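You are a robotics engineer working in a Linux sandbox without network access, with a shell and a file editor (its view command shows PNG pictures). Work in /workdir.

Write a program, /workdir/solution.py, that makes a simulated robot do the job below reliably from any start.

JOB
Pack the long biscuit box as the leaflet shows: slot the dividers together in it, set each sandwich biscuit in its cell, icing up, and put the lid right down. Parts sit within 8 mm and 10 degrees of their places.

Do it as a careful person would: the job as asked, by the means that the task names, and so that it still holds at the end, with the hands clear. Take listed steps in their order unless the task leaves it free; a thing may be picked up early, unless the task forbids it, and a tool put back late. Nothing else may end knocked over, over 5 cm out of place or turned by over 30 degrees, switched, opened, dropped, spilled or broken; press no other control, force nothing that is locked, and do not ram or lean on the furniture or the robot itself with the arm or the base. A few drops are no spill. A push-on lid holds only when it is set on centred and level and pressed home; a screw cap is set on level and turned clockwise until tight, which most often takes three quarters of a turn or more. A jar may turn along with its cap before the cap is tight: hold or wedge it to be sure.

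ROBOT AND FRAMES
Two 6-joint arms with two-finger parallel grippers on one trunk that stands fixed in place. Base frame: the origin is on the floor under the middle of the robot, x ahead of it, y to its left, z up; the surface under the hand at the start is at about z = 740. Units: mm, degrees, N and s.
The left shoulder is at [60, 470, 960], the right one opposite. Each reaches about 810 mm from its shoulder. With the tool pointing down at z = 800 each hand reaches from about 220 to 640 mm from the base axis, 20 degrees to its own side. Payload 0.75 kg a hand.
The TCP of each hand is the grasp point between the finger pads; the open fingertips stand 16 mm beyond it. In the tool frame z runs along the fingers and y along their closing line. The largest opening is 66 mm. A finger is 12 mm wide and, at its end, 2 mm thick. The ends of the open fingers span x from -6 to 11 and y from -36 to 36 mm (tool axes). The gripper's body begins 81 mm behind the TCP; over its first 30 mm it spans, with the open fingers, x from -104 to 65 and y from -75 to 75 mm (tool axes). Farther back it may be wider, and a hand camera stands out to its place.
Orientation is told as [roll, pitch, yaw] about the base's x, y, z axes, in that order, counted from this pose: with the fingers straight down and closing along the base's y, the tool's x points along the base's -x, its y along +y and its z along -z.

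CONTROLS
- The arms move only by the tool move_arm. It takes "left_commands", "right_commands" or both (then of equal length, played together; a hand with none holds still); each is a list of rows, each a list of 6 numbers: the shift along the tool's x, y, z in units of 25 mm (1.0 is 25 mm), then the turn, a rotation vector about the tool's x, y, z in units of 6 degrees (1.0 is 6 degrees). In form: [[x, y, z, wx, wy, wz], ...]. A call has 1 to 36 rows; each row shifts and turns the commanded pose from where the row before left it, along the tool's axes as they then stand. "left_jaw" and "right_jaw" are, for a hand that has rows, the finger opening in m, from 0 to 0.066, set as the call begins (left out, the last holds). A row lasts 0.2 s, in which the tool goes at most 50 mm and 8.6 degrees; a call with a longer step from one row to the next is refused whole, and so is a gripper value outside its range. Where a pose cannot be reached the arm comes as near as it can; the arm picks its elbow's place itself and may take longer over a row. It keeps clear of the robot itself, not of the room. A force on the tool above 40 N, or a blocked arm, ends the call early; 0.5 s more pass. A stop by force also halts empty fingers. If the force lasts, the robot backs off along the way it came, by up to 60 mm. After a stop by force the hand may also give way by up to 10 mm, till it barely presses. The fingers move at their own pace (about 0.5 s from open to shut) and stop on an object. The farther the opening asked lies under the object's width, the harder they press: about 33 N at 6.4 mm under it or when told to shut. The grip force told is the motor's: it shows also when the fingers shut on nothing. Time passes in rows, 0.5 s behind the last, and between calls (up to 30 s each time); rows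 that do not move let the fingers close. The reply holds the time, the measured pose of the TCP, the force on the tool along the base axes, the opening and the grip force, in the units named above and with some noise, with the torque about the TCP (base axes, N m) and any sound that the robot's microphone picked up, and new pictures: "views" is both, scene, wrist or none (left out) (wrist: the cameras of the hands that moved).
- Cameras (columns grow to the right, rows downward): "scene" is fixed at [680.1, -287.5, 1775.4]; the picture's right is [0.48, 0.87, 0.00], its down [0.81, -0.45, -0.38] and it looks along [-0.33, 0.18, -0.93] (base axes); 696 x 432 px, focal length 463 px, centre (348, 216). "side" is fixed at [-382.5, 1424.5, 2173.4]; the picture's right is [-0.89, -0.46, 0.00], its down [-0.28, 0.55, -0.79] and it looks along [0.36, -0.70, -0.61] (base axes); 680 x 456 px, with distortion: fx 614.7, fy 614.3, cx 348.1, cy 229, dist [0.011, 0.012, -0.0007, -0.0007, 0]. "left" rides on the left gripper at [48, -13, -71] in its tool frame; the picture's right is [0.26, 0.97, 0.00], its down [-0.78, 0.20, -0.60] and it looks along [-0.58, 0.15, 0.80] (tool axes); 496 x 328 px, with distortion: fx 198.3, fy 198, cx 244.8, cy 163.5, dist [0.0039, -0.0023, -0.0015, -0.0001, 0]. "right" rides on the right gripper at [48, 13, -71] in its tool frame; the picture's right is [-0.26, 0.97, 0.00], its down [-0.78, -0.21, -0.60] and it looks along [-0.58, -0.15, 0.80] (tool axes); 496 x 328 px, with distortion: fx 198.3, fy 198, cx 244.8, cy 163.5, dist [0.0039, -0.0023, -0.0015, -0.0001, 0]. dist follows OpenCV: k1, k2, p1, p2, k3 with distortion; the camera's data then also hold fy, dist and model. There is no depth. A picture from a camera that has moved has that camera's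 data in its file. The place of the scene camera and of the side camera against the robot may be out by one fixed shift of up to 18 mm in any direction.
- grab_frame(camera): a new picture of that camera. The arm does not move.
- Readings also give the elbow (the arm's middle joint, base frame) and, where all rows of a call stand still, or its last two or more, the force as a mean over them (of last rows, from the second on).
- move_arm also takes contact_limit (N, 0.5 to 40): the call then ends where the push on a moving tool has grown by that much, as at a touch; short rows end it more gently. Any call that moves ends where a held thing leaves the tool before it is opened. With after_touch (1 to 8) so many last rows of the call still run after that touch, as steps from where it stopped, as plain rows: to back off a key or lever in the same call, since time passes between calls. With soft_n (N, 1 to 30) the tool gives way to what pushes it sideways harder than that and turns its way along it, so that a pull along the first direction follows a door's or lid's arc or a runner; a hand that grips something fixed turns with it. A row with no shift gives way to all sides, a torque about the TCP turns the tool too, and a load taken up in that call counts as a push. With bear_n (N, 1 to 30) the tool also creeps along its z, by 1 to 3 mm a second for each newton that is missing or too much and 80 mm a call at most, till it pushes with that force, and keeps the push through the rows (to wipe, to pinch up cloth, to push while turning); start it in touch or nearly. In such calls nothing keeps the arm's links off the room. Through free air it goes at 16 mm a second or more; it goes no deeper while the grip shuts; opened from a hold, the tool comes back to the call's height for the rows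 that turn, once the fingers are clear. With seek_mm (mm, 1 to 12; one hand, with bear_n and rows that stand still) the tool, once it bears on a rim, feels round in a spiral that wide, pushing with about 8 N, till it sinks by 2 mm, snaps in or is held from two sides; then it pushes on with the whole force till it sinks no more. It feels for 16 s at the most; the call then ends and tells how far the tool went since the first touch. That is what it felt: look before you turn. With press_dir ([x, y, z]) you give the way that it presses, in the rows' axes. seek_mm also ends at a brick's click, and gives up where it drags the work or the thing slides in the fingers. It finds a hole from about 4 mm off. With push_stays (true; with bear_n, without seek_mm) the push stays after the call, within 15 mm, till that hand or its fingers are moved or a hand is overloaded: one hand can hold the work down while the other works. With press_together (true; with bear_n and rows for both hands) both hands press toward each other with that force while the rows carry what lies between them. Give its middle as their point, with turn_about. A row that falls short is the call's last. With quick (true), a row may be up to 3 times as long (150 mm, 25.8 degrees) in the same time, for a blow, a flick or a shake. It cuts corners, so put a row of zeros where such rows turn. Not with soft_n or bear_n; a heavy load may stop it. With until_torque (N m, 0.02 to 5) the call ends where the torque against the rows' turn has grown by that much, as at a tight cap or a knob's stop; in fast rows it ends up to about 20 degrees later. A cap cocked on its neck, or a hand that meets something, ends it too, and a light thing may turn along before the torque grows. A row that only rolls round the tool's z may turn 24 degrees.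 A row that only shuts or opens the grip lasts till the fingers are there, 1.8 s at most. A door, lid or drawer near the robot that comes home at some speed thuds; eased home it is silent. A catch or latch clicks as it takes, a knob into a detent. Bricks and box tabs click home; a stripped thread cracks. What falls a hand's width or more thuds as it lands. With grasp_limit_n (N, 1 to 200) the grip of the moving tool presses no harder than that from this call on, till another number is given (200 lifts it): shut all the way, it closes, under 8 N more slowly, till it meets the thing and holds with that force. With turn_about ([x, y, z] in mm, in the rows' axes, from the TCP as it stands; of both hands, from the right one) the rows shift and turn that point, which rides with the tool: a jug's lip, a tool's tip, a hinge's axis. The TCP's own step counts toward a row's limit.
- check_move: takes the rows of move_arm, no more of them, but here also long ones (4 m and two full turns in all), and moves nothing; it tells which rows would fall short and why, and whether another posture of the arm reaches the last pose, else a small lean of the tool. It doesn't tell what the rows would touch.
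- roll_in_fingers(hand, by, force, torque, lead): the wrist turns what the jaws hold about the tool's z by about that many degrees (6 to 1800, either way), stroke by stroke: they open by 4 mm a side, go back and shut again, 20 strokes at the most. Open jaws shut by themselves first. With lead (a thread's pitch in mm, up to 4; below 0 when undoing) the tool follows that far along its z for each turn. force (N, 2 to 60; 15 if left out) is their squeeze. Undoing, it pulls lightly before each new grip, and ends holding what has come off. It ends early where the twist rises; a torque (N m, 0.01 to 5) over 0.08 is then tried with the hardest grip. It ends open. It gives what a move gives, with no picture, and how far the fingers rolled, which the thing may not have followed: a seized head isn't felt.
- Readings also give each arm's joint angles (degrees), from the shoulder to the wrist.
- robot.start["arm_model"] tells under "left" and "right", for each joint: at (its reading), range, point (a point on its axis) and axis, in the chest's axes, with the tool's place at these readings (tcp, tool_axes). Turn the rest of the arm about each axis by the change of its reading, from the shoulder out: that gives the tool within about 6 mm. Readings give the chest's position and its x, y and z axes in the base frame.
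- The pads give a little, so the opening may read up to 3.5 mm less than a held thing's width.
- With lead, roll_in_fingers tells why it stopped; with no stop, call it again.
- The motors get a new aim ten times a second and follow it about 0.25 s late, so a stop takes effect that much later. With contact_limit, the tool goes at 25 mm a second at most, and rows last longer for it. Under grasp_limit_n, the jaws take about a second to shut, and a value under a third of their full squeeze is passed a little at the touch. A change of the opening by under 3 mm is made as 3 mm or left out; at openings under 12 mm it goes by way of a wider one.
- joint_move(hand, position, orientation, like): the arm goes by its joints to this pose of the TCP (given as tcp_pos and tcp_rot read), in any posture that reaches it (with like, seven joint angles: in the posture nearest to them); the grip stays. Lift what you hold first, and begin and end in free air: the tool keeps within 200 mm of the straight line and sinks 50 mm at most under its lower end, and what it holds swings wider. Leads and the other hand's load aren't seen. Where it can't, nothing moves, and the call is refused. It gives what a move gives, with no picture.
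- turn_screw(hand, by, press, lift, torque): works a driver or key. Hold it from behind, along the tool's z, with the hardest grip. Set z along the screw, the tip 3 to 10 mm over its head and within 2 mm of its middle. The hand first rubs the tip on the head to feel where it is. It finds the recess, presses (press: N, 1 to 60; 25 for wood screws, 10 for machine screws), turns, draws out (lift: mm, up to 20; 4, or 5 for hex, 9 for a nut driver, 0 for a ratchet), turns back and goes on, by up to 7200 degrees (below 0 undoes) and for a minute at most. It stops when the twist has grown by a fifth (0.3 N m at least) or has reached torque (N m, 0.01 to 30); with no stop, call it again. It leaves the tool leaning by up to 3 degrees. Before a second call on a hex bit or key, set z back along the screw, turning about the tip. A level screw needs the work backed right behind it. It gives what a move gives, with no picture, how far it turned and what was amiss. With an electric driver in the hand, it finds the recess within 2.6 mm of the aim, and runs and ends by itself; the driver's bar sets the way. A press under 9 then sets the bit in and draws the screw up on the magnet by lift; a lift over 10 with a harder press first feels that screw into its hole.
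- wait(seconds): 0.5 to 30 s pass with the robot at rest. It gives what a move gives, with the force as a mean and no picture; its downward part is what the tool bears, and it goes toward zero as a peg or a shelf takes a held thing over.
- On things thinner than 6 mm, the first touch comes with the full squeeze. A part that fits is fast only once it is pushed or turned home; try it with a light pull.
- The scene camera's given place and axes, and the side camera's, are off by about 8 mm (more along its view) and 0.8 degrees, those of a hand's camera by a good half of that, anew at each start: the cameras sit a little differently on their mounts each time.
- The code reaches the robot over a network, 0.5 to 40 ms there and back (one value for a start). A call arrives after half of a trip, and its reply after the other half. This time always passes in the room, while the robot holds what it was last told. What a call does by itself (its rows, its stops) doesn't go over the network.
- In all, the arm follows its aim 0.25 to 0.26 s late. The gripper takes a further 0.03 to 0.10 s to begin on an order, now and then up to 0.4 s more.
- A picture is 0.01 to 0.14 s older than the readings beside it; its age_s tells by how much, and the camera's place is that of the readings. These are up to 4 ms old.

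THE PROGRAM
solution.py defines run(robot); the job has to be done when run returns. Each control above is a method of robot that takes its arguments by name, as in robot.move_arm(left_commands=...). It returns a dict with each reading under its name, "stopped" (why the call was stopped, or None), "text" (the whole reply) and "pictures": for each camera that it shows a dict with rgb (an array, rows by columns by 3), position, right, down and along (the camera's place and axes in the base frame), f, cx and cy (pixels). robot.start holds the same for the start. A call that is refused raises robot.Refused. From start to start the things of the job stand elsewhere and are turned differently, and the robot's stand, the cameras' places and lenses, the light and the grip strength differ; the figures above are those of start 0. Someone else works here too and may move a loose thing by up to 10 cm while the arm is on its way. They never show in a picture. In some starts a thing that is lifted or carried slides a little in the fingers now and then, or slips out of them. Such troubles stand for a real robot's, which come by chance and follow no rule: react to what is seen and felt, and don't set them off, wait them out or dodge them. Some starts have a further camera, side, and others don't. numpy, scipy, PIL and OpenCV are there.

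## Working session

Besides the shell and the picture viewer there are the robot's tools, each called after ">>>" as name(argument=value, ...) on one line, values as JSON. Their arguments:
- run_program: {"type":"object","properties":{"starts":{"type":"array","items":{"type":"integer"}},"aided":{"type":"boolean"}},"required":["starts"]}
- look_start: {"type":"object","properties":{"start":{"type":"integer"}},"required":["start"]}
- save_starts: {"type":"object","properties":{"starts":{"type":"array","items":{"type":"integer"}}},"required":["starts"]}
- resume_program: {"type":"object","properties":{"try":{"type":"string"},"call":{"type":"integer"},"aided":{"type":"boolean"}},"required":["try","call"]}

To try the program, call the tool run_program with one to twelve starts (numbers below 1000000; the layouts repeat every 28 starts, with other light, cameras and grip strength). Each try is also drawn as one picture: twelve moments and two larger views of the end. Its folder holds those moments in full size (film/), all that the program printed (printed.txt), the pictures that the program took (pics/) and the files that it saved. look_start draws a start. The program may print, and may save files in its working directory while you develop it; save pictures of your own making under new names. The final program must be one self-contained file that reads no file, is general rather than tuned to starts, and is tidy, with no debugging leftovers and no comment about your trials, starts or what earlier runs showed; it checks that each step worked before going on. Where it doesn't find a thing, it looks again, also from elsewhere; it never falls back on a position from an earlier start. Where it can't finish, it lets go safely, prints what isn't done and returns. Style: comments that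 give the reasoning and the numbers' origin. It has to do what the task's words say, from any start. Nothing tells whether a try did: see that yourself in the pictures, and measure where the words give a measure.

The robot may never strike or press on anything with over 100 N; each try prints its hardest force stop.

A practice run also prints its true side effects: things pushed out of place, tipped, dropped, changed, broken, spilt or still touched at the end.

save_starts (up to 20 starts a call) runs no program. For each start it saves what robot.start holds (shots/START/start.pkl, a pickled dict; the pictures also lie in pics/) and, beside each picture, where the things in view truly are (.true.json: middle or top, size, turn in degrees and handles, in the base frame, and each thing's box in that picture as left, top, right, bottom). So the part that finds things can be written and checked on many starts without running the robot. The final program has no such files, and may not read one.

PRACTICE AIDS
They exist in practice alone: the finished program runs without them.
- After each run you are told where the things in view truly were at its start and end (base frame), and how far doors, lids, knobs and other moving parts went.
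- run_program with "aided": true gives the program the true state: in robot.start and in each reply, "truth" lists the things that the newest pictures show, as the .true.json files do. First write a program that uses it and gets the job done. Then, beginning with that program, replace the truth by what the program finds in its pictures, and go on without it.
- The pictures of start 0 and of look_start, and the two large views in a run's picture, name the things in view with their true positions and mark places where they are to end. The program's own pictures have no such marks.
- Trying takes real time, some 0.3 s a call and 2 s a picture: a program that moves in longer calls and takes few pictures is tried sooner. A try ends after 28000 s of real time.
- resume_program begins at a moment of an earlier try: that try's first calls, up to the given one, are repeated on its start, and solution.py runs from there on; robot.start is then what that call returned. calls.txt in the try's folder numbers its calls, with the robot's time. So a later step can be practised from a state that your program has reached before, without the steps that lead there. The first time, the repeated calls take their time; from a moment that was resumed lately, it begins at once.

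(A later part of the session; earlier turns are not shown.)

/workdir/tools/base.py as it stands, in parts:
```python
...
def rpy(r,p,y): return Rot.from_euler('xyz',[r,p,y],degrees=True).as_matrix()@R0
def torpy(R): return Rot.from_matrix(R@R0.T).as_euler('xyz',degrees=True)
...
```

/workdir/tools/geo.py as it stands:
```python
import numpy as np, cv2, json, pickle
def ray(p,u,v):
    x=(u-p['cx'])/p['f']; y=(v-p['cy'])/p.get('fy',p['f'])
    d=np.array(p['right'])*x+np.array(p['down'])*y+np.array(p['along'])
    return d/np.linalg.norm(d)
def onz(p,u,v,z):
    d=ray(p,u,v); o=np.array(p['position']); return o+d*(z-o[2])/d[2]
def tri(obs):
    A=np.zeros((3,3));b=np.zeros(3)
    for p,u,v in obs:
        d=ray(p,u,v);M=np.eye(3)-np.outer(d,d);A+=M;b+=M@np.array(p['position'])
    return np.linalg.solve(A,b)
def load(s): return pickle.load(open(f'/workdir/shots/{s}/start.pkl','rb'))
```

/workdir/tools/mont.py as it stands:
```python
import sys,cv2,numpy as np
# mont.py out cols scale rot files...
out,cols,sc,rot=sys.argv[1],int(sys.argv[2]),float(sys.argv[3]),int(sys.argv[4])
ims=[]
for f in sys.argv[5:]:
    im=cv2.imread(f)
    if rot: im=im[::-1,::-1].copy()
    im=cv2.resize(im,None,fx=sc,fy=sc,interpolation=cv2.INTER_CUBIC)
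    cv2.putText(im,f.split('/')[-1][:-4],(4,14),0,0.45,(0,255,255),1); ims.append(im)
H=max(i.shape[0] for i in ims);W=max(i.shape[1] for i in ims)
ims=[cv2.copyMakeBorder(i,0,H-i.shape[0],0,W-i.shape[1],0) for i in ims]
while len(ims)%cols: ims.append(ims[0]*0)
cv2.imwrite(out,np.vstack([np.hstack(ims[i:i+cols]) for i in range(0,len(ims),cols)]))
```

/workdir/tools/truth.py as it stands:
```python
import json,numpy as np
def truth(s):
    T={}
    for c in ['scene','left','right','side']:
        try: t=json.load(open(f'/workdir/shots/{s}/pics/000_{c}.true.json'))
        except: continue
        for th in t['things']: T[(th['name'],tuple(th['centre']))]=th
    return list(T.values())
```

View /workdir/v/a.png

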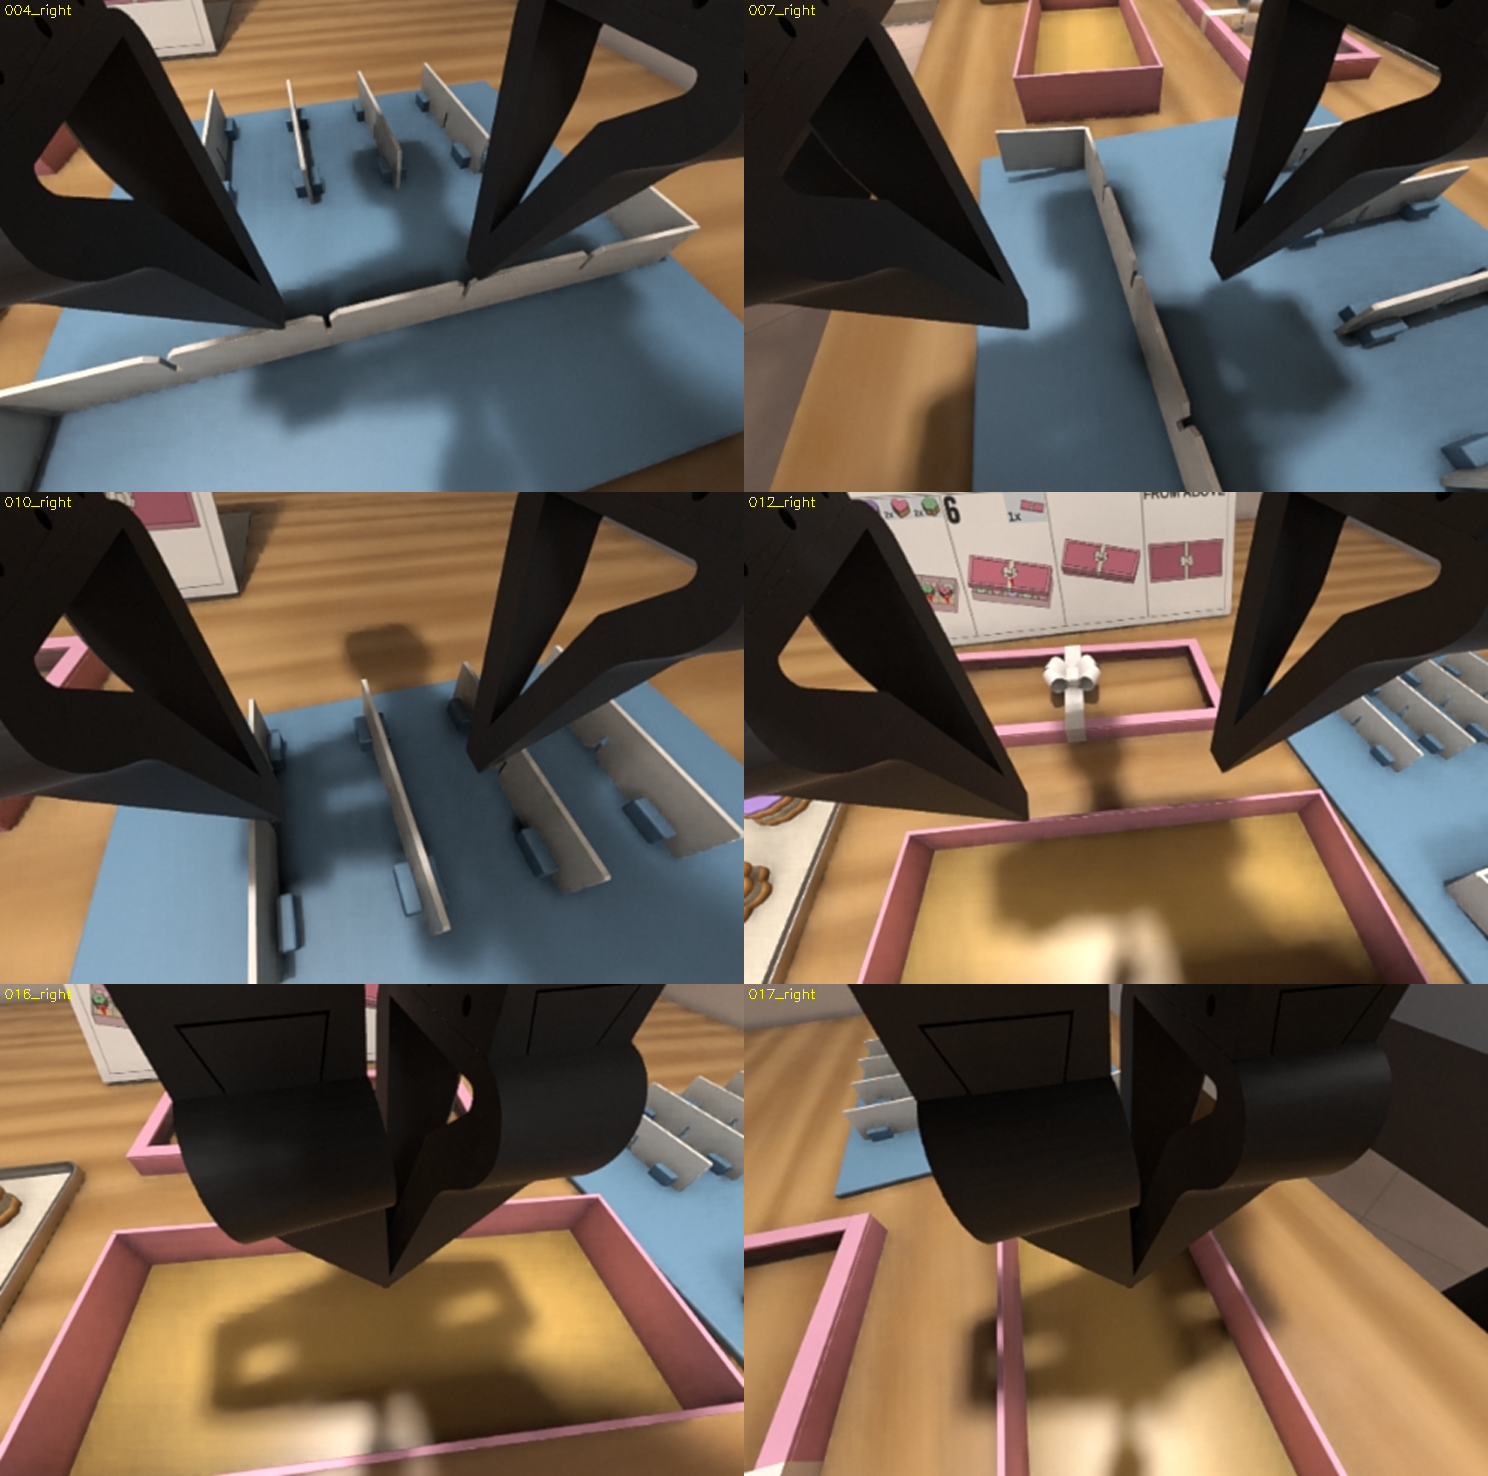

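```bash
cd /workdir; cat > tools/kin0.py <<'E'
import sys; sys.path.insert(0,'tools')
from geo import *
from base import *
np.set_printoptions(suppress=True,precision=2,linewidth=200)
def fk(m,q):
    T=np.eye(4)
    for i in range(7):
        a=np.array(m['axis'][i]); 
        if not a.any(): continue
        a=a/np.linalg.norm(a);p=np.array(m['point'][i])
        R=Rot.from_rotvec(a*np.radians(q[i]-m['at'][i])).as_matrix()
        M=np.eye(4);M[:3,:3]=R;M[:3,3]=p-R@p;T=T@M
    E=np.eye(4);E[:3,:3]=np.array(m['tool_axes']).T;E[:3,3]=m['tcp']
    T=T@E;T[2,3]+=960
    return T
if __name__=='__main__':
    s=load(0)
    K=pickle.load(open('runs/005_start0/keep.pkl','rb'))
    for r in K[::3]:
        for side in('right',):
            T=fk(s['arm_model'][side],r[side+'_joint angles'])
            print(r[side+'_joint angles'],T[:3,3]-r[side+'_tcp_pos'],torpy(T[:3,:3])-r[side+'_tcp_rot'])
    for st in (0,1,2):
      s=load(st)
      for side in('left','right'):
        m=s['arm_model'][side]
        T=np.eye(4);out=[]
        for i in range(7):
            a=np.array(m['axis'][i]); 
            if not a.any(): continue
            p=np.array(m['point'][i]); out.append(((T@np.r_[p,1])[:3].round(1).tolist(),(T[:3,:3]@a).round(3).tolist()))
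            R=Rot.from_rotvec(a*np.radians(-m['at'][i])).as_matrix()
            M=np.eye(4);M[:3,:3]=R;M[:3,3]=p-R@p;T=T@M
        print(side,out,fk(m,[0]*7)[:3].round(2).tolist())
    for st in range(0,28,4):
        s=load(st);side='right';p=s['pictures'][side];R=rpy(*s[side+'_tcp_rot'])
        print(R.T@(p['position']-s[side+'_tcp_pos']),(R.T@p['along']*100),(R.T@p['right']*100),p['f'],p['cx'],p['cy'],p['dist'])
    print([k for k in K[0]])
E
python3 tools/kin0.py
```

```text
[6.5, 1.6, 0.0, 131.8, 1.2, 46.1, 5.5] [ 0.31 -0.34  0.2 ] [ 0.02 -0.06  0.03]
[-7.9, 11.2, 0.0, 136.9, 2.1, 32.0, -9.6] [ 0.21 -0.38  0.02] [ 0.02 -0.02 -0.03]
[8.3, 27.2, 0.0, 106.9, 1.3, 46.4, 7.2] [ 0.35 -0.35 -0.07] [-0.03 -0.03 -0.04]
[47.6, 31.8, 0.0, 90.4, 0.4, 58.5, 47.0] [-0.22  0.34  0.22] [ 0.02 -0.02  0.05]
[47.4, 31.5, 0.0, 90.9, 0.8, 58.3, 174.8] [ 0.27  0.15 -0.07] [-0.04  0.02  0.04]
[47.3, 35.6, 0.0, 87.2, 1.5, 58.6, 85.6] [ 0.01 -0.15 -0.07] [-0.    0.02  0.05]
[67.5, 47.4, 0.0, 44.4, -0.8, 72.2, 175.3] [-0.29  0.33 -0.35] [-0.04  0.03 -0.  ]
left [([60.0, 470.0, -48.0], [0.0, 0.0, -1.0]), ([60.0, 470.0, 0.0], [-0.0, 1.0, 0.0]), ([119.5, 470.0, 300.0], [-0.0, 1.0, 0.0]), ([119.5, 470.0, 500.1], [-0.0, -0.0, -1.0]), ([119.5, 470.0, 600.1], [-0.0, 1.0, -0.0]), ([119.5, 470.0, 704.9], [0.0, -0.0, -1.0])] [[1.0, 0.0, -0.0, 119.44], [-0.0, 1.0, 0.0, 470.04], [0.0, -0.0, 1.0, 1759.81]]
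right [([60.0, -470.0, -48.1], [0.0, 0.0, 1.0]), ([60.0, -470.0, -0.0], [-0.0, 1.0, 0.0]), ([119.6, -470.0, 300.0], [-0.0, 1.0, -0.0]), ([119.5, -470.0, 500.0], [-0.0, -0.0, 1.0]), ([119.5, -470.0, 600.0], [-0.0, 1.0, -0.0]), ([119.5, -470.0, 704.8], [-0.0, 0.0, 1.0])] [[1.0, -0.0, -0.0, 119.42], [0.0, 1.0, 0.0, -470.02], [0.0, -0.0, 1.0, 1759.72]]
left [([60.0, 470.0, -48.0], [0.0, 0.0, -1.0]), ([60.0, 470.0, 0.0], [0.0, 1.0, 0.0]), ([119.6, 470.0, 300.0], [0.0, 1.0, 0.0]), ([119.5, 470.0, 499.9], [0.0, -0.0, -1.0]), ([119.6, 470.0, 599.9], [-0.0, 1.0, 0.0]), ([119.5, 470.0, 704.6], [0.0, 0.0, -1.0])] [[1.0, 0.0, -0.0, 119.44], [-0.0, 1.0, -0.0, 470.0], [0.0, -0.0, 1.0, 1759.65]]
right [([60.0, -470.0, -48.1], [0.0, 0.0, 1.0]), ([60.0, -470.0, 0.0], [-0.0, 1.0, 0.0]), ([119.5, -470.0, 300.0], [-0.0, 1.0, -0.0]), ([119.5, -470.0, 500.1], [-0.0, -0.0, 1.0]), ([119.5, -470.0, 600.1], [-0.0, 1.0, 0.0]), ([119.6, -470.0, 704.8], [0.0, -0.0, 1.0])] [[1.0, -0.0, -0.0, 119.47], [0.0, 1.0, -0.0, -470.04], [0.0, 0.0, 1.0, 1759.84]]
left [([60.0, 470.0, -48.1], [0.0, 0.0, -1.0]), ([60.0, 470.0, 0.0], [-0.0, 1.0, 0.0]), ([119.5, 470.0, 300.0], [-0.0, 1.0, -0.0]), ([119.5, 469.9, 500.0], [0.0, 0.0, -1.0]), ([119.5, 470.0, 600.0], [-0.0, 1.0, 0.0]), ([119.5, 470.0, 704.7], [-0.0, 0.0, -1.0])] [[1.0, 0.0, -0.0, 119.49], [-0.0, 1.0, -0.0, 470.0], [0.0, -0.0, 1.0, 1759.77]]
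right [([60.0, -470.0, -48.0], [0.0, 0.0, 1.0]), ([60.0, -470.0, 0.0], [0.0, 1.0, 0.0]), ([119.6, -470.0, 300.0], [0.0, 1.0, 0.0]), ([119.5, -470.0, 499.9], [-0.0, 0.0, 1.0]), ([119.5, -470.0, 600.0], [0.0, 1.0, 0.0]), ([119.5, -470.0, 704.7], [-0.0, -0.0, 1.0])] [[1.0, -0.0, -0.0, 119.48], [0.0, 1.0, -0.0, -470.02], [0.0, 0.0, 1.0, 1759.75]]
[ 47.66  13.89 -70.98] [-57.69 -15.09  80.27] [-25.56  96.67  -0.2 ] 198.3 244.8 163.5 [ 0. -0. -0. -0.  0.]
[ 48.3   11.97 -71.18] [-57.62 -15.26  80.3 ] [-25.63  96.66  -0.03] 198.3 244.8 163.5 [ 0. -0. -0. -0.  0.]
[ 48.59  13.67 -71.3 ] [-57.56 -15.38  80.31] [-25.73  96.63   0.06] 198.3 244.8 163.5 [ 0. -0. -0. -0.  0.]
[ 47.9   11.71 -70.74] [-57.76 -15.17  80.22] [-25.62  96.66  -0.17] 198.3 244.8 163.5 [ 0. -0. -0. -0.  0.]
[ 48.81  11.95 -71.09] [-57.63 -15.38  80.27] [-25.56  96.68   0.18] 198.3 244.8 163.5 [ 0. -0. -0. -0.  0.]
[ 48.9   12.52 -71.33] [-57.65 -15.18  80.28] [-25.6   96.67  -0.13] 198.3 244.8 163.5 [ 0. -0. -0. -0.  0.]
[ 48.17  13.49 -71.16] [-57.68 -15.37  80.23] [-25.73  96.63   0.01] 198.3 244.8 163.5 [ 0. -0. -0. -0.  0.]
['stopped', 'text', 'time', 'left_tcp_pos', 'left_tcp_rot', 'left_contact_force', 'left_mean force', 'left_moment', 'left_opening', 'left_grip_force', 'left_joint angles', 'left_elbow', 'right_tcp_pos', 'right_tcp_rot', 'right_contact_force', 'right_mean force', 'right_moment', 'right_opening', 'right_grip_force', 'right_joint angles', 'right_elbow', "right joints allow a turn about the tool's z of", 'chest position', 'chest axes', 'pictures']
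```

```bash
cd /workdir; cat > tools/base.py <<'E'
import numpy as np, cv2, pickle
from scipy.spatial.transform import Rotation as Rot
np.set_printoptions(suppress=True,precision=2,linewidth=200)
R0=np.diag([-1.,1.,-1.])
def rpy(r,p,y): return Rot.from_euler('xyz',[r,p,y],degrees=True).as_matrix()@R0
def torpy(R): return Rot.from_matrix(R@R0.T).as_euler('xyz',degrees=True)
SH={'left':np.array([60.,470,960]),'right':np.array([60.,-470,960])}
L1=np.hypot(59.55,300);BETA=np.arctan2(59.55,300);L2=300.;L3=199.8
def Rz(a): c,s=np.cos(a),np.sin(a); return np.array([[c,-s,0],[s,c,0],[0,0,1]])
def Ry(a): c,s=np.cos(a),np.sin(a); return np.array([[c,0,s],[0,1,0],[-s,0,c]])
def fk(side,q):
    q=np.radians(q);A=Rz(q[0]);a1=q[1]+BETA;a2=q[1]+q[2]
    W=SH[side]+A@np.array([L1*np.sin(a1)+L2*np.sin(a2),0,L1*np.cos(a1)+L2*np.cos(a2)])
    R=A@Ry(a2)@Rz(q[3])@Ry(q[4])@Rz(q[5])
    return W+L3*R[:,2],R
def ik(side,p,R):
    W=np.array(p)-L3*R[:,2]-SH[side]
    q1=np.arctan2(W[1],W[0]);r=np.hypot(W[0],W[1]);D=np.hypot(r,W[2]);ph=np.arctan2(r,W[2])
    if D>L1+L2: return None
    a1=ph-np.arccos((L1*L1+D*D-L2*L2)/(2*L1*D));a2=ph+np.arccos((L2*L2+D*D-L1*L1)/(2*L2*D))
    M=(Rz(q1)@Ry(a2)).T@R
    q5=np.arctan2(M[1,2],M[0,2]);q6=np.arccos(np.clip(M[2,2],-1,1));q7=np.arctan2(M[2,1],-M[2,0])
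    return np.degrees([q1,a1-BETA,a2-a1+BETA,q5,q6,q7])
LOG=[]
class Arm:
    def __init__(s,robot,side):
        s.robot=robot; s.side=side; s.r=robot.start
        s.p=np.array(s.r[side+'_tcp_pos'],float); s.R=rpy(*s.r[side+'_tcp_rot'])
    def rows(s,p,R,step=40,ang=7.5,n=None):
        p=np.array(p,float)
        rv=Rot.from_matrix(s.R.T@R).as_rotvec()
        if n is None: n=int(max(1,np.ceil(np.linalg.norm(p-s.p)/step),np.ceil(np.degrees(np.linalg.norm(rv))/ang)))
        out=[];Rc=s.R.copy();d=(p-s.p)/n;dR=Rot.from_rotvec(rv/n).as_matrix()
        for i in range(n):
            out.append(list(Rc.T@d/25)+list(np.degrees(rv/n)/6)); Rc=Rc@dR
        s.p=p;s.R=R
        return out
    def go(s,p,R=None,step=40,still=0,jaw=None,n=None,tag='',**kw):
        rows=s.rows(p,s.R if R is None else R,step,n=n)+[[0]*6]*still
        a={s.side+'_commands':[[float(x) for x in r] for r in rows]}
        if jaw is not None: a[s.side+'_jaw']=jaw/1000
        s.r=s.robot.move_arm(**a,**kw)
        LOG.append(dict(side=s.side,p=s.p.copy(),R=s.R.copy(),r=s.r,tag=tag))
        return s.r
    def pos(s): return np.array(s.r[s.side+'_tcp_pos'])
    def rot(s): return rpy(*s.r[s.side+'_tcp_rot'])
E
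cat > tools/e3.py <<'E'
def run(robot):
    L=Arm(robot,'left');R=Arm(robot,'right')
    L.go([300,300,1000],rpy(0,0,0))
    for c in ([370,-132,850],[460,-400,850]):
        R.go(c,rpy(0,0,0),still=1,tag='arrive')
        for k in range(3): R.go(c,still=3,tag='wait')
        q0=ik('right',c,rpy(0,0,0))
        for j in range(6):
            seq=[.3,.6,.9,1.2,1.5,1.2,.9,.6,.3,0,-.3,-.6,-.9,-1.2,0] if c[0]==370 else [1.5,0,-1.5,0]
            for d in seq:
                q=q0.copy();q[j]+=d
                R.go(*fk('right',q),tag='j%d'%j)
    R.go([330,-20,900],rpy(0,0,0),jaw=40)
    for yaw in (0,90,45):
        R.go([330,-20,900],rpy(0,0,yaw),jaw=40,still=2)
        Rm=rpy(0,0,-90-15)@Ry(np.radians(-50))
        p=np.array([330,150,915])-Rm@np.array([48,-13,-71])
        L.go([330,200,950],Rm)
        L.go(p+[0,20,0],Rm,still=2,views='wrist',tag='finger')
    pickle.dump(LOG,open('keep.pkl','wb'))
E
cat tools/base.py tools/e3.py > solution.py; python3 - <<'E'
exec(open('tools/base.py').read())
Rm=rpy(0,0,-90-15)@Ry(np.radians(-50))
p=np.array([330,150,915])-Rm@np.array([48,-13,-71])
print(Rm[:,2],Rm@[-.58,.15,.8],p,ik('left',p,Rm))
print(ik('right',[268.0, -107.8, 1075.3],rpy(-1.1, 0.6, 0.3)),ik('left',[335.5, 109.9, 990.5],rpy(1,.8,-.2)))
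E
```

```text
[-0.2  -0.74 -0.64] [-0.11 -0.99 -0.07] [320.49  64.3  906.13] [-40.67  20.37 107.93 -66.6   48.79 109.92]
[60.15 12.72 70.48 -0.03 98.05 59.84] [-52.57  20.19  75.69  -0.02  85.4  -52.36]
```

```bash
cd /workdir; python3 - <<'E'
s=open('tools/e3.py').read()
s=s.replace("for yaw in (0,90,45):","for yaw in (0,-90):").replace("p=np.array([330,150,915])","p=np.array([330,165,905])").replace("L.go([330,200,950],Rm)","L.go([330,200,920],Rm)")
s=s.replace("    pickle.dump","    L.go([330,300,950],rpy(0,0,0))\n    for jaw in (66,50,40,30,20,10,0): R.go([370,-132,870],rpy(0,0,0),jaw=jaw,still=4,views='wrist',tag='jaw')\n    pickle.dump")
open('tools/e3.py','w').write(s)
E
cat tools/base.py tools/e3.py > solution.py
```

```text
(no output)
```

>>> run_program(starts=[0])

```text
start 0: the program ran to its end; ended at 128 s after 138 calls; force stops 0; side effects: none; picture: runs/006_start0/film.png
truly, at the start (base frame, mm): long biscuit box middle [369.0, -132.0, 757.0], turned -98.0 degrees; long divider middle [331.0, -439.0, 759.0], turned -90.0 degrees; short divider middle [460.0, -364.0, 759.0], turned 0.0 degrees; short divider middle [461.0, -414.0, 759.0], turned 0.0 degrees; short divider middle [461.0, -464.0, 759.0], turned 0.0 degrees; short divider middle [461.0, -514.0, 759.0], turned 0.0 degrees; heart sandwich biscuit middle [370.0, 106.0, 754.0], turned -93.0 degrees; flower sandwich biscuit middle [311.0, 242.0, 754.0], turned -93.0 degrees; round sandwich biscuit middle [505.0, 165.0, 754.0], turned -93.0 degrees; heart sandwich biscuit middle [377.0, 238.0, 754.0], turned -93.0 degrees; flower sandwich biscuit middle [436.0, 103.0, 754.0], turned -93.0 degrees; flower sandwich biscuit middle [308.0, 176.0, 754.0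], turned -93.0 degrees; heart sandwich biscuit middle [443.0, 234.0, 754.0], turned -93.0 degrees; round sandwich biscuit middle [502.0, 99.0, 754.0], turned -93.0 degrees; flower sandwich biscuit middle [374.0, 172.0, 754.0], turned -93.0 degrees; heart sandwich biscuit middle [304.0, 110.0, 754.0], turned -93.0 degrees
truly, at the end (base frame, mm): long biscuit box middle [369.0, -132.0, 757.0], turned -98.0 degrees; long divider middle [331.0, -439.0, 759.0], turned -90.0 degrees; short divider middle [460.0, -364.0, 759.0], turned 0.0 degrees; short divider middle [461.0, -414.0, 759.0], turned 0.0 degrees; short divider middle [461.0, -464.0, 759.0], turned 0.0 degrees; short divider middle [461.0, -514.0, 759.0], turned 0.0 degrees; heart sandwich biscuit middle [370.0, 106.0, 754.0], turned -93.0 degrees; flower sandwich biscuit middle [311.0, 242.0, 754.0], turned -93.0 degrees; round sandwich biscuit middle [505.0, 165.0, 754.0], turned -93.0 degrees; heart sandwich biscuit middle [377.0, 238.0, 754.0], turned -93.0 degrees; flower sandwich biscuit middle [436.0, 103.0, 754.0], turned -93.0 degrees; flower sandwich biscuit middle [308.0, 176.0, 754.0], turned -93.0 degrees; heart sandwich biscuit middle [443.0, 234.0, 754.0], turned -93.0 degrees; round sandwich biscuit middle [502.0, 99.0, 754.0], turned -93.0 degrees; flower sandwich biscuit middle [374.0, 172.0, 754.0], turned -93.0 degrees; heart sandwich biscuit middle [304.0, 110.0, 754.0], turned -93.0 degrees
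```

```bash
cd /workdir; python3 - <<'E'
exec(open('tools/base.py').read())
import glob
d=sorted(glob.glob('runs/*'))[-1];print(d)
K=pickle.load(open(d+'/keep.pkl','rb'))
for k in K:
    if k['side']!='right':continue
    r=k['r'];qc=ik('right',k['p'],k['R']);qm=ik('right',r['right_tcp_pos'],rpy(*r['right_tcp_rot']))
    if k['tag']=='arrive': q0=qc;last=None
    if k['tag'] in('arrive','wait'): print(k['tag'],r['time'],qm-qc)
    elif k['tag'][:1]=='j' and k['tag']!='jaw':
        j=int(k['tag'][1])
        if last!=j: print('\nj',j,end=': ')
        last=j;print('%.1f>%.2f'%((qc-q0)[j],(qm-q0)[j]),end=' ')
E
ls runs/006*/pics | grep png | tr '\n' ' '
```

```text
runs/006_start0
arrive 3.6 [ 0.32 -0.69 -0.42  0.28  0.39  0.08]
wait 5.0 [ 0.29 -0.64 -0.42  0.37  0.41  0.01]
wait 6.3 [ 0.29 -0.69 -0.29  0.37  0.33  0.01]
wait 7.6 [ 0.32 -0.65 -0.3   0.29  0.37  0.08]

j 0: 0.3>0.27 0.6>0.31 0.9>0.79 1.2>0.90 1.5>1.43 1.2>1.48 0.9>1.37 0.6>0.93 0.3>0.66 0.0>0.26 -0.3>0.10 -0.6>-0.40 -0.9>-0.56 -1.2>-0.83 0.0>-0.11 
j 1: 0.3>0.02 0.6>0.19 0.9>0.37 1.2>0.72 1.5>1.26 1.2>1.23 0.9>1.23 0.6>1.30 0.3>1.28 0.0>1.08 -0.3>1.01 -0.6>0.48 -0.9>0.37 -1.2>-0.22 0.0>-0.22 
j 2: 0.3>-0.21 0.6>-0.02 0.9>0.26 1.2>0.40 1.5>0.66 1.2>0.71 0.9>0.69 0.6>0.66 0.3>0.29 0.0>0.22 -0.3>0.17 -0.6>-0.35 -0.9>-0.48 -1.2>-1.01 0.0>-0.75 
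j 3: 0.3>0.46 0.6>0.70 0.9>1.27 1.2>1.35 1.5>1.35 1.2>1.35 0.9>1.35 0.6>1.11 0.3>0.95 -0.0>0.79 -0.3>0.63 -0.6>-0.26 -0.9>-0.42 -1.2>-0.58 -0.0>0.07 
j 4: 0.3>0.09 0.6>0.73 0.9>0.79 1.2>1.53 1.5>1.54 1.2>1.54 0.9>1.48 0.6>0.85 0.3>0.77 0.0>0.15 -0.3>0.06 -0.6>-0.06 -0.9>-0.66 -1.2>-0.66 0.0>-0.14 
j 5: 0.3>-0.19 0.6>0.44 0.9>0.50 1.2>0.92 1.5>0.92 1.2>0.93 0.9>0.92 0.6>0.92 0.3>0.92 -0.0>-0.08 -0.3>-0.27 -0.6>-0.44 -0.9>-0.67 -1.2>-0.70 -0.0>-0.19 arrive 74.0 [ 0.06  0.58  0.62  1.08 -0.24 -0.36]
wait 75.3 [ 0.08  0.55  0.62  1.06 -0.31 -0.33]
wait 76.7 [ 0.05  0.57  0.44  1.06 -0.15 -0.36]
wait 78.0 [ 0.06  0.55  0.44  1.04 -0.22 -0.33]

j 0: 1.5>1.29 0.0>0.15 -1.5>-1.32 0.0>-0.14 
j 1: 1.5>1.49 0.0>1.45 -1.5>-0.00 0.0>0.01 
j 2: 1.5>0.71 0.0>0.52 -1.5>-0.94 0.0>-0.42 
j 3: 1.5>2.30 -0.0>1.32 -1.5>0.14 -0.0>1.08 
j 4: 1.5>1.20 0.0>-0.05 -1.5>-1.38 0.0>-0.05 
j 5: 1.5>0.46 0.0>-0.44 -1.5>-1.95 0.0>-1.26 000_left.png 000_right.png 000_scene.png 000_side.png 144_left.png 148_left.png 151_right.png 153_right.png 154_right.png 155_right.png 156_right.png 158_right.png 159_right.png 
```

```bash
cd /workdir; P=runs/006_start0/pics; python3 tools/mont.py v/a.png 2 1.5 1 $P/144_left.png $P/148_left.png $P/154_right.png $P/158_right.png
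cat > tools/e4.py <<'E'
def run(robot):
    L=Arm(robot,'left');R=Arm(robot,'right')
    L.go([300,300,1000],rpy(0,0,0))
    c=[370,-132,850]
    R.go(c,rpy(0,0,0),still=1,tag='arrive')
    q0=ik('right',c,rpy(0,0,0))
    for j in (0,1,4):
        for d in list(np.arange(0,2.01,.1))+list(np.arange(1.9,-.01,-.1)):
            q=q0.copy();q[j]+=d
            R.go(*fk('right',q),tag='j%d'%j)
    for d in list(np.arange(0,2.51,.1)):
        q=q0+d
        R.go(*fk('right',q),tag='all')
    pickle.dump(LOG,open('keep.pkl','wb'))
E
cat tools/base.py tools/e4.py > solution.py
```

```text
(no output)
```

View /workdir/v/a.png

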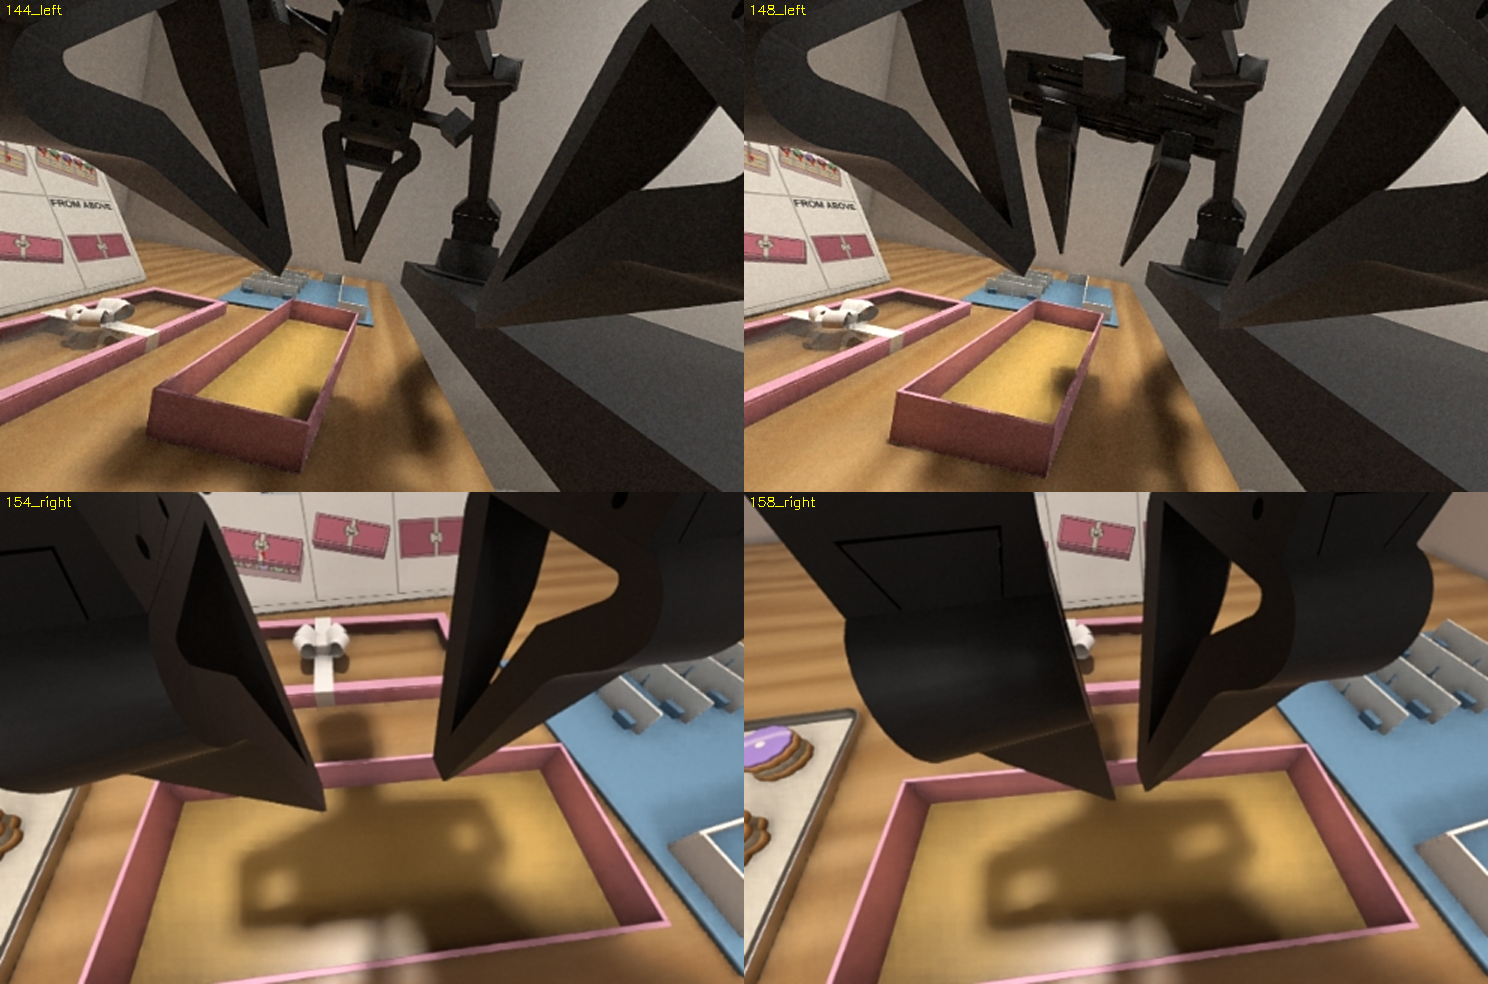

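>>> run_program(starts=[0])

```text
start 0: the program ran to its end; ended at 110 s after 151 calls; force stops 0; side effects: none; picture: runs/007_start0/film.png
truly, at the start (base frame, mm): long biscuit box middle [369.0, -132.0, 757.0], turned -98.0 degrees; long divider middle [331.0, -439.0, 759.0], turned -90.0 degrees; short divider middle [460.0, -364.0, 759.0], turned 0.0 degrees; short divider middle [461.0, -414.0, 759.0], turned 0.0 degrees; short divider middle [461.0, -464.0, 759.0], turned 0.0 degrees; short divider middle [461.0, -514.0, 759.0], turned 0.0 degrees; heart sandwich biscuit middle [370.0, 106.0, 754.0], turned -93.0 degrees; flower sandwich biscuit middle [311.0, 242.0, 754.0], turned -93.0 degrees; round sandwich biscuit middle [505.0, 165.0, 754.0], turned -93.0 degrees; heart sandwich biscuit middle [377.0, 238.0, 754.0], turned -93.0 degrees; flower sandwich biscuit middle [436.0, 103.0, 754.0], turned -93.0 degrees; flower sandwich biscuit middle [308.0, 176.0, 754.0], turned -93.0 degrees; heart sandwich biscuit middle [443.0, 234.0, 754.0], turned -93.0 degrees; round sandwich biscuit middle [502.0, 99.0, 754.0], turned -93.0 degrees; flower sandwich biscuit middle [374.0, 172.0, 754.0], turned -93.0 degrees; heart sandwich biscuit middle [304.0, 110.0, 754.0], turned -93.0 degrees
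truly, at the end (base frame, mm): long biscuit box middle [369.0, -132.0, 757.0], turned -98.0 degrees; long divider middle [331.0, -439.0, 759.0], turned -90.0 degrees; short divider middle [460.0, -364.0, 759.0], turned 0.0 degrees; short divider middle [461.0, -414.0, 759.0], turned 0.0 degrees; short divider middle [461.0, -464.0, 759.0], turned 0.0 degrees; short divider middle [461.0, -514.0, 759.0], turned 0.0 degrees; heart sandwich biscuit middle [370.0, 106.0, 754.0], turned -93.0 degrees; flower sandwich biscuit middle [311.0, 242.0, 754.0], turned -93.0 degrees; round sandwich biscuit middle [505.0, 165.0, 754.0], turned -93.0 degrees; heart sandwich biscuit middle [377.0, 238.0, 754.0], turned -93.0 degrees; flower sandwich biscuit middle [436.0, 103.0, 754.0], turned -93.0 degrees; flower sandwich biscuit middle [308.0, 176.0, 754.0], turned -93.0 degrees; heart sandwich biscuit middle [443.0, 234.0, 754.0], turned -93.0 degrees; round sandwich biscuit middle [502.0, 99.0, 754.0], turned -93.0 degrees; flower sandwich biscuit middle [374.0, 172.0, 754.0], turned -93.0 degrees; heart sandwich biscuit middle [304.0, 110.0, 754.0], turned -93.0 degrees
```

```bash
cd /workdir; python3 - <<'E'
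exec(open('tools/base.py').read())
import glob
d=sorted(glob.glob('runs/*'))[-1];print(d)
K=pickle.load(open(d+'/keep.pkl','rb'))
for k in K:
    if k['side']!='right':continue
    r=k['r'];qc=ik('right',k['p'],k['R']);qm=ik('right',r['right_tcp_pos'],rpy(*r['right_tcp_rot']))
    if k['tag']=='arrive': q0=qc;last=None
    if k['tag'] in('all',): print('%.1f'%(qc-q0)[0],qm-q0,r['right_contact_force'])
    elif k['tag'][:1]=='j' and k['tag']!='jaw':
        j=int(k['tag'][1])
        if last!=j: print('\nj',j,end=': ')
        last=j;print('%.2f'%((qm-q0)[j]),end=' ')
E
```

```text
runs/007_start0

j 0: 0.28 0.28 0.25 0.24 0.26 0.28 0.49 0.52 0.69 0.70 0.85 0.85 0.89 1.03 1.07 1.05 1.16 1.45 1.63 1.63 1.78 1.79 1.79 1.79 1.78 1.78 1.68 1.66 1.30 1.24 1.23 1.06 1.05 1.04 0.97 0.89 0.83 0.54 0.51 0.47 0.36 
j 1: -0.13 -0.13 -0.03 -0.02 -0.04 0.07 0.26 0.40 0.52 0.53 0.91 0.93 0.97 0.99 0.99 1.21 1.36 1.50 1.50 1.61 1.73 1.73 1.76 1.71 1.73 1.72 1.74 1.76 1.74 1.73 1.75 1.73 1.73 1.75 1.71 1.71 1.65 1.42 1.44 1.22 1.19 
j 4: 0.20 0.21 0.24 0.20 0.19 0.69 0.69 0.71 0.72 1.05 1.17 1.17 1.02 1.40 1.41 1.41 1.41 1.64 1.67 1.78 1.78 1.95 1.92 1.97 2.00 1.86 1.89 1.92 1.29 1.31 1.33 1.05 1.08 1.10 0.68 0.68 0.69 0.33 0.33 0.33 0.41 0.0 [-0.09  0.56 -0.19  0.59  0.11 -0.47] [3.4, 3.1, -1.4]
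0.1 [-0.09  0.57 -0.24  0.59  0.14 -0.48] [3.2, 2.3, 0.3]
0.2 [ 0.    0.56 -0.05  0.51  0.04 -0.15] [2.9, 3.2, -0.5]
0.3 [ 0.16  0.53 -0.03  0.53  0.33  0.  ] [1.4, 2.0, -0.2]
0.4 [ 0.13  0.56 -0.08  0.77  0.41 -0.05] [2.0, 2.4, 0.2]
0.5 [ 0.25  0.56 -0.03  0.8   0.78 -0.04] [0.7, 1.1, 1.0]
0.6 [0.4  0.59 0.23 0.81 0.63 0.1 ] [2.2, 2.8, 0.7]
0.7 [0.58 0.62 0.19 0.83 0.93 0.27] [0.9, 0.6, 0.9]
0.8 [0.75 0.6  0.29 0.84 0.84 0.44] [1.6, 0.3, 0.6]
0.9 [0.86 0.55 0.66 0.87 0.65 1.02] [2.4, 1.1, 1.5]
1.0 [1.01 0.61 0.6  0.96 0.72 1.13] [0.0, -0.2, 1.1]
1.1 [1.02 0.83 0.69 1.42 1.16 1.  ] [-0.3, -2.3, 2.0]
1.2 [1.01 0.94 0.64 1.43 1.25 0.98] [0.7, 0.0, 2.1]
1.3 [1.14 0.93 0.77 1.43 1.13 1.01] [1.1, 0.2, 2.5]
1.4 [1.32 1.17 0.77 1.4  1.37 1.19] [0.9, -0.6, 1.3]
1.5 [1.33 1.15 1.03 1.92 1.25 1.25] [0.7, 1.0, 1.0]
1.6 [1.31 1.51 0.9  1.97 1.71 1.18] [0.3, 0.0, 1.9]
1.7 [1.53 1.56 1.15 1.93 1.63 1.41] [-0.5, -2.0, 1.8]
1.8 [1.56 1.68 1.13 1.97 1.95 1.4 ] [0.2, -0.6, 2.8]
1.9 [1.71 1.71 1.21 1.98 1.83 1.54] [1.8, -0.5, 1.9]
2.0 [1.81 1.89 1.44 1.97 2.07 1.61] [-0.4, -1.9, 1.9]
2.1 [2.04 1.91 1.5  2.   1.97 1.83] [2.4, 0.9, 2.0]
2.2 [2.08 2.13 1.56 2.57 2.35 1.85] [-1.2, -1.2, 1.7]
2.3 [2.12 2.15 1.7  2.51 2.28 1.92] [1.7, 1.6, 2.4]
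2.4 [2.19 2.15 1.94 2.59 2.09 1.83] [2.5, 1.5, 2.2]
2.5 [2.33 2.37 1.87 2.6  2.57 2.04] [-0.6, -0.9, 1.9]
```

```bash
cd /workdir; cat > tools/e5.py <<'E'
def run(robot):
    L=Arm(robot,'left');R=Arm(robot,'right')
    L.go([300,400,1000],rpy(0,0,0))
    b=[t for t in robot.start['truth'] if 'box' in t['name']][0]
    c=np.array(b['centre'][:2]+[0.]);rng=np.random.default_rng(1)
    def raw(A,qs,tag,**kw):
        rows=[]
        for q in qs: rows+=A.rows(*fk(A.side,q),n=1)
        A.r=robot.move_arm(**{A.side+'_commands':[[float(x) for x in r] for r in rows]},**kw)
        LOG.append(dict(side=A.side,p=A.p.copy(),R=A.R.copy(),r=A.r,tag=tag))
    R.go(c+[0,0,850],rpy(0,0,0),jaw=66)
    q0=ik('right',c+[0,0,850],rpy(0,0,0))
    for k in range(8):
        q=q0+rng.uniform(-.3,.3,6)
        raw(R,[q-2,q-2,q-1,q],'app',views='wrist' if k<2 else 'none')
    for k in range(8):
        q=q0+rng.uniform(-.3,.3,6)
        raw(R,[q+2,q+2,q+1.3,q+.8,q+.4,q+.1,q],'app2',views='wrist' if k<2 else 'none')
    D=np.array([.25,.65,.6,.6,.3,.55])
    for k in range(8):
        q=q0+rng.uniform(-.3,.3,6)
        raw(R,[q+(D+a)*(-1)**i for i,a in enumerate([.8,.7,.6,.5,.4,.3,.25,.2,.15,.1,.05,0,-.05,-.1])]+[q],'dither',views='wrist' if k<2 else 'none')
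    for dx,dy,z,o in [(0,0,900,(0,0,0)),(-60,0,860,(0,0,0)),(30,0,830,(0,0,0)),(0,-60,850,(0,0,45)),(0,-40,850,(0,0,90)),(0,-100,900,(0,0,90)),(30,0,860,(0,0,135)),(0,0,860,(0,0,180)),(0,0,860,(0,0,90)),(0,0,860,(0,0,0)),(0,40,850,(0,0,-45)),(0,40,850,(0,0,-90)),(0,0,860,(0,0,0)),(20,0,880,(0,-20,0)),(0,0,880,(0,20,0)),(0,0,880,(20,0,0)),(0,0,880,(-20,0,0)),(0,-200,880,(0,0,60)),(-50,0,1000,(0,0,0)),(0,60,830,(0,0,0)),(0,-60,830,(0,0,0))]:
        R.go(c+[dx,dy,z],rpy(*o),still=1,views='wrist',tag='cal')
    R.go([300,-450,1000],rpy(0,0,0))
    for dx,dy,z,o in [(-40,150,900,(0,0,-45)),(-40,150,850,(0,0,-90)),(-20,200,880,(0,0,-90)),(-20,100,880,(-20,0,-60)),(-60,130,880,(0,0,0)),(-60,130,980,(0,0,-30)),(0,130,880,(0,0,-135))]:
        L.go(c+[dx,dy,z],rpy(*o),still=1,views='wrist',tag='cal')
    L.go([300,450,1000],rpy(0,0,0),views='scene',tag='scene')
    pickle.dump(LOG,open('keep.pkl','wb'))
E
cat tools/base.py tools/e5.py > solution.py
python3 - <<'E'
import sys; sys.path.insert(0,'tools')
from geo import *
from truth import *
ims=[]
for s in (0,2,5,7,9,12,15,20):
    st=load(s)
    for c in ('left','right','scene'):
        a=cv2.GaussianBlur(st['pictures'][c]['rgb'].astype(np.float32),(0,0),1)+4
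        ok=a.sum(2)>130
        x=np.log(a[...,0]/a[...,1])[ok];y=np.log(a[...,2]/a[...,1])[ok]
        im=np.zeros((180,180,3),np.uint8)
        X=np.clip((x+.7)*110,0,179).astype(int);Y=np.clip((.6-y)*110,0,179).astype(int)
        col=a[ok];col=col/col.max(1,keepdims=True)*255
        H=np.zeros((180,180));np.add.at(H,(Y,X),1)
        im[Y,X]=col[:,::-1];im=(im*np.clip(np.log1p(H)/4,0,1)[...,None]).astype(np.uint8)
        cv2.line(im,(77,0),(77,180),(60,60,60));cv2.line(im,(0,66),(180,66),(60,60,60))
        cv2.putText(im,f'{s}{c}',(2,175),0,.4,(255,255,255));ims.append(im)
cv2.imwrite('v/a.png',np.vstack([np.hstack(ims[i:i+6]) for i in range(0,24,6)]))
E
```

```text
(no output)
```

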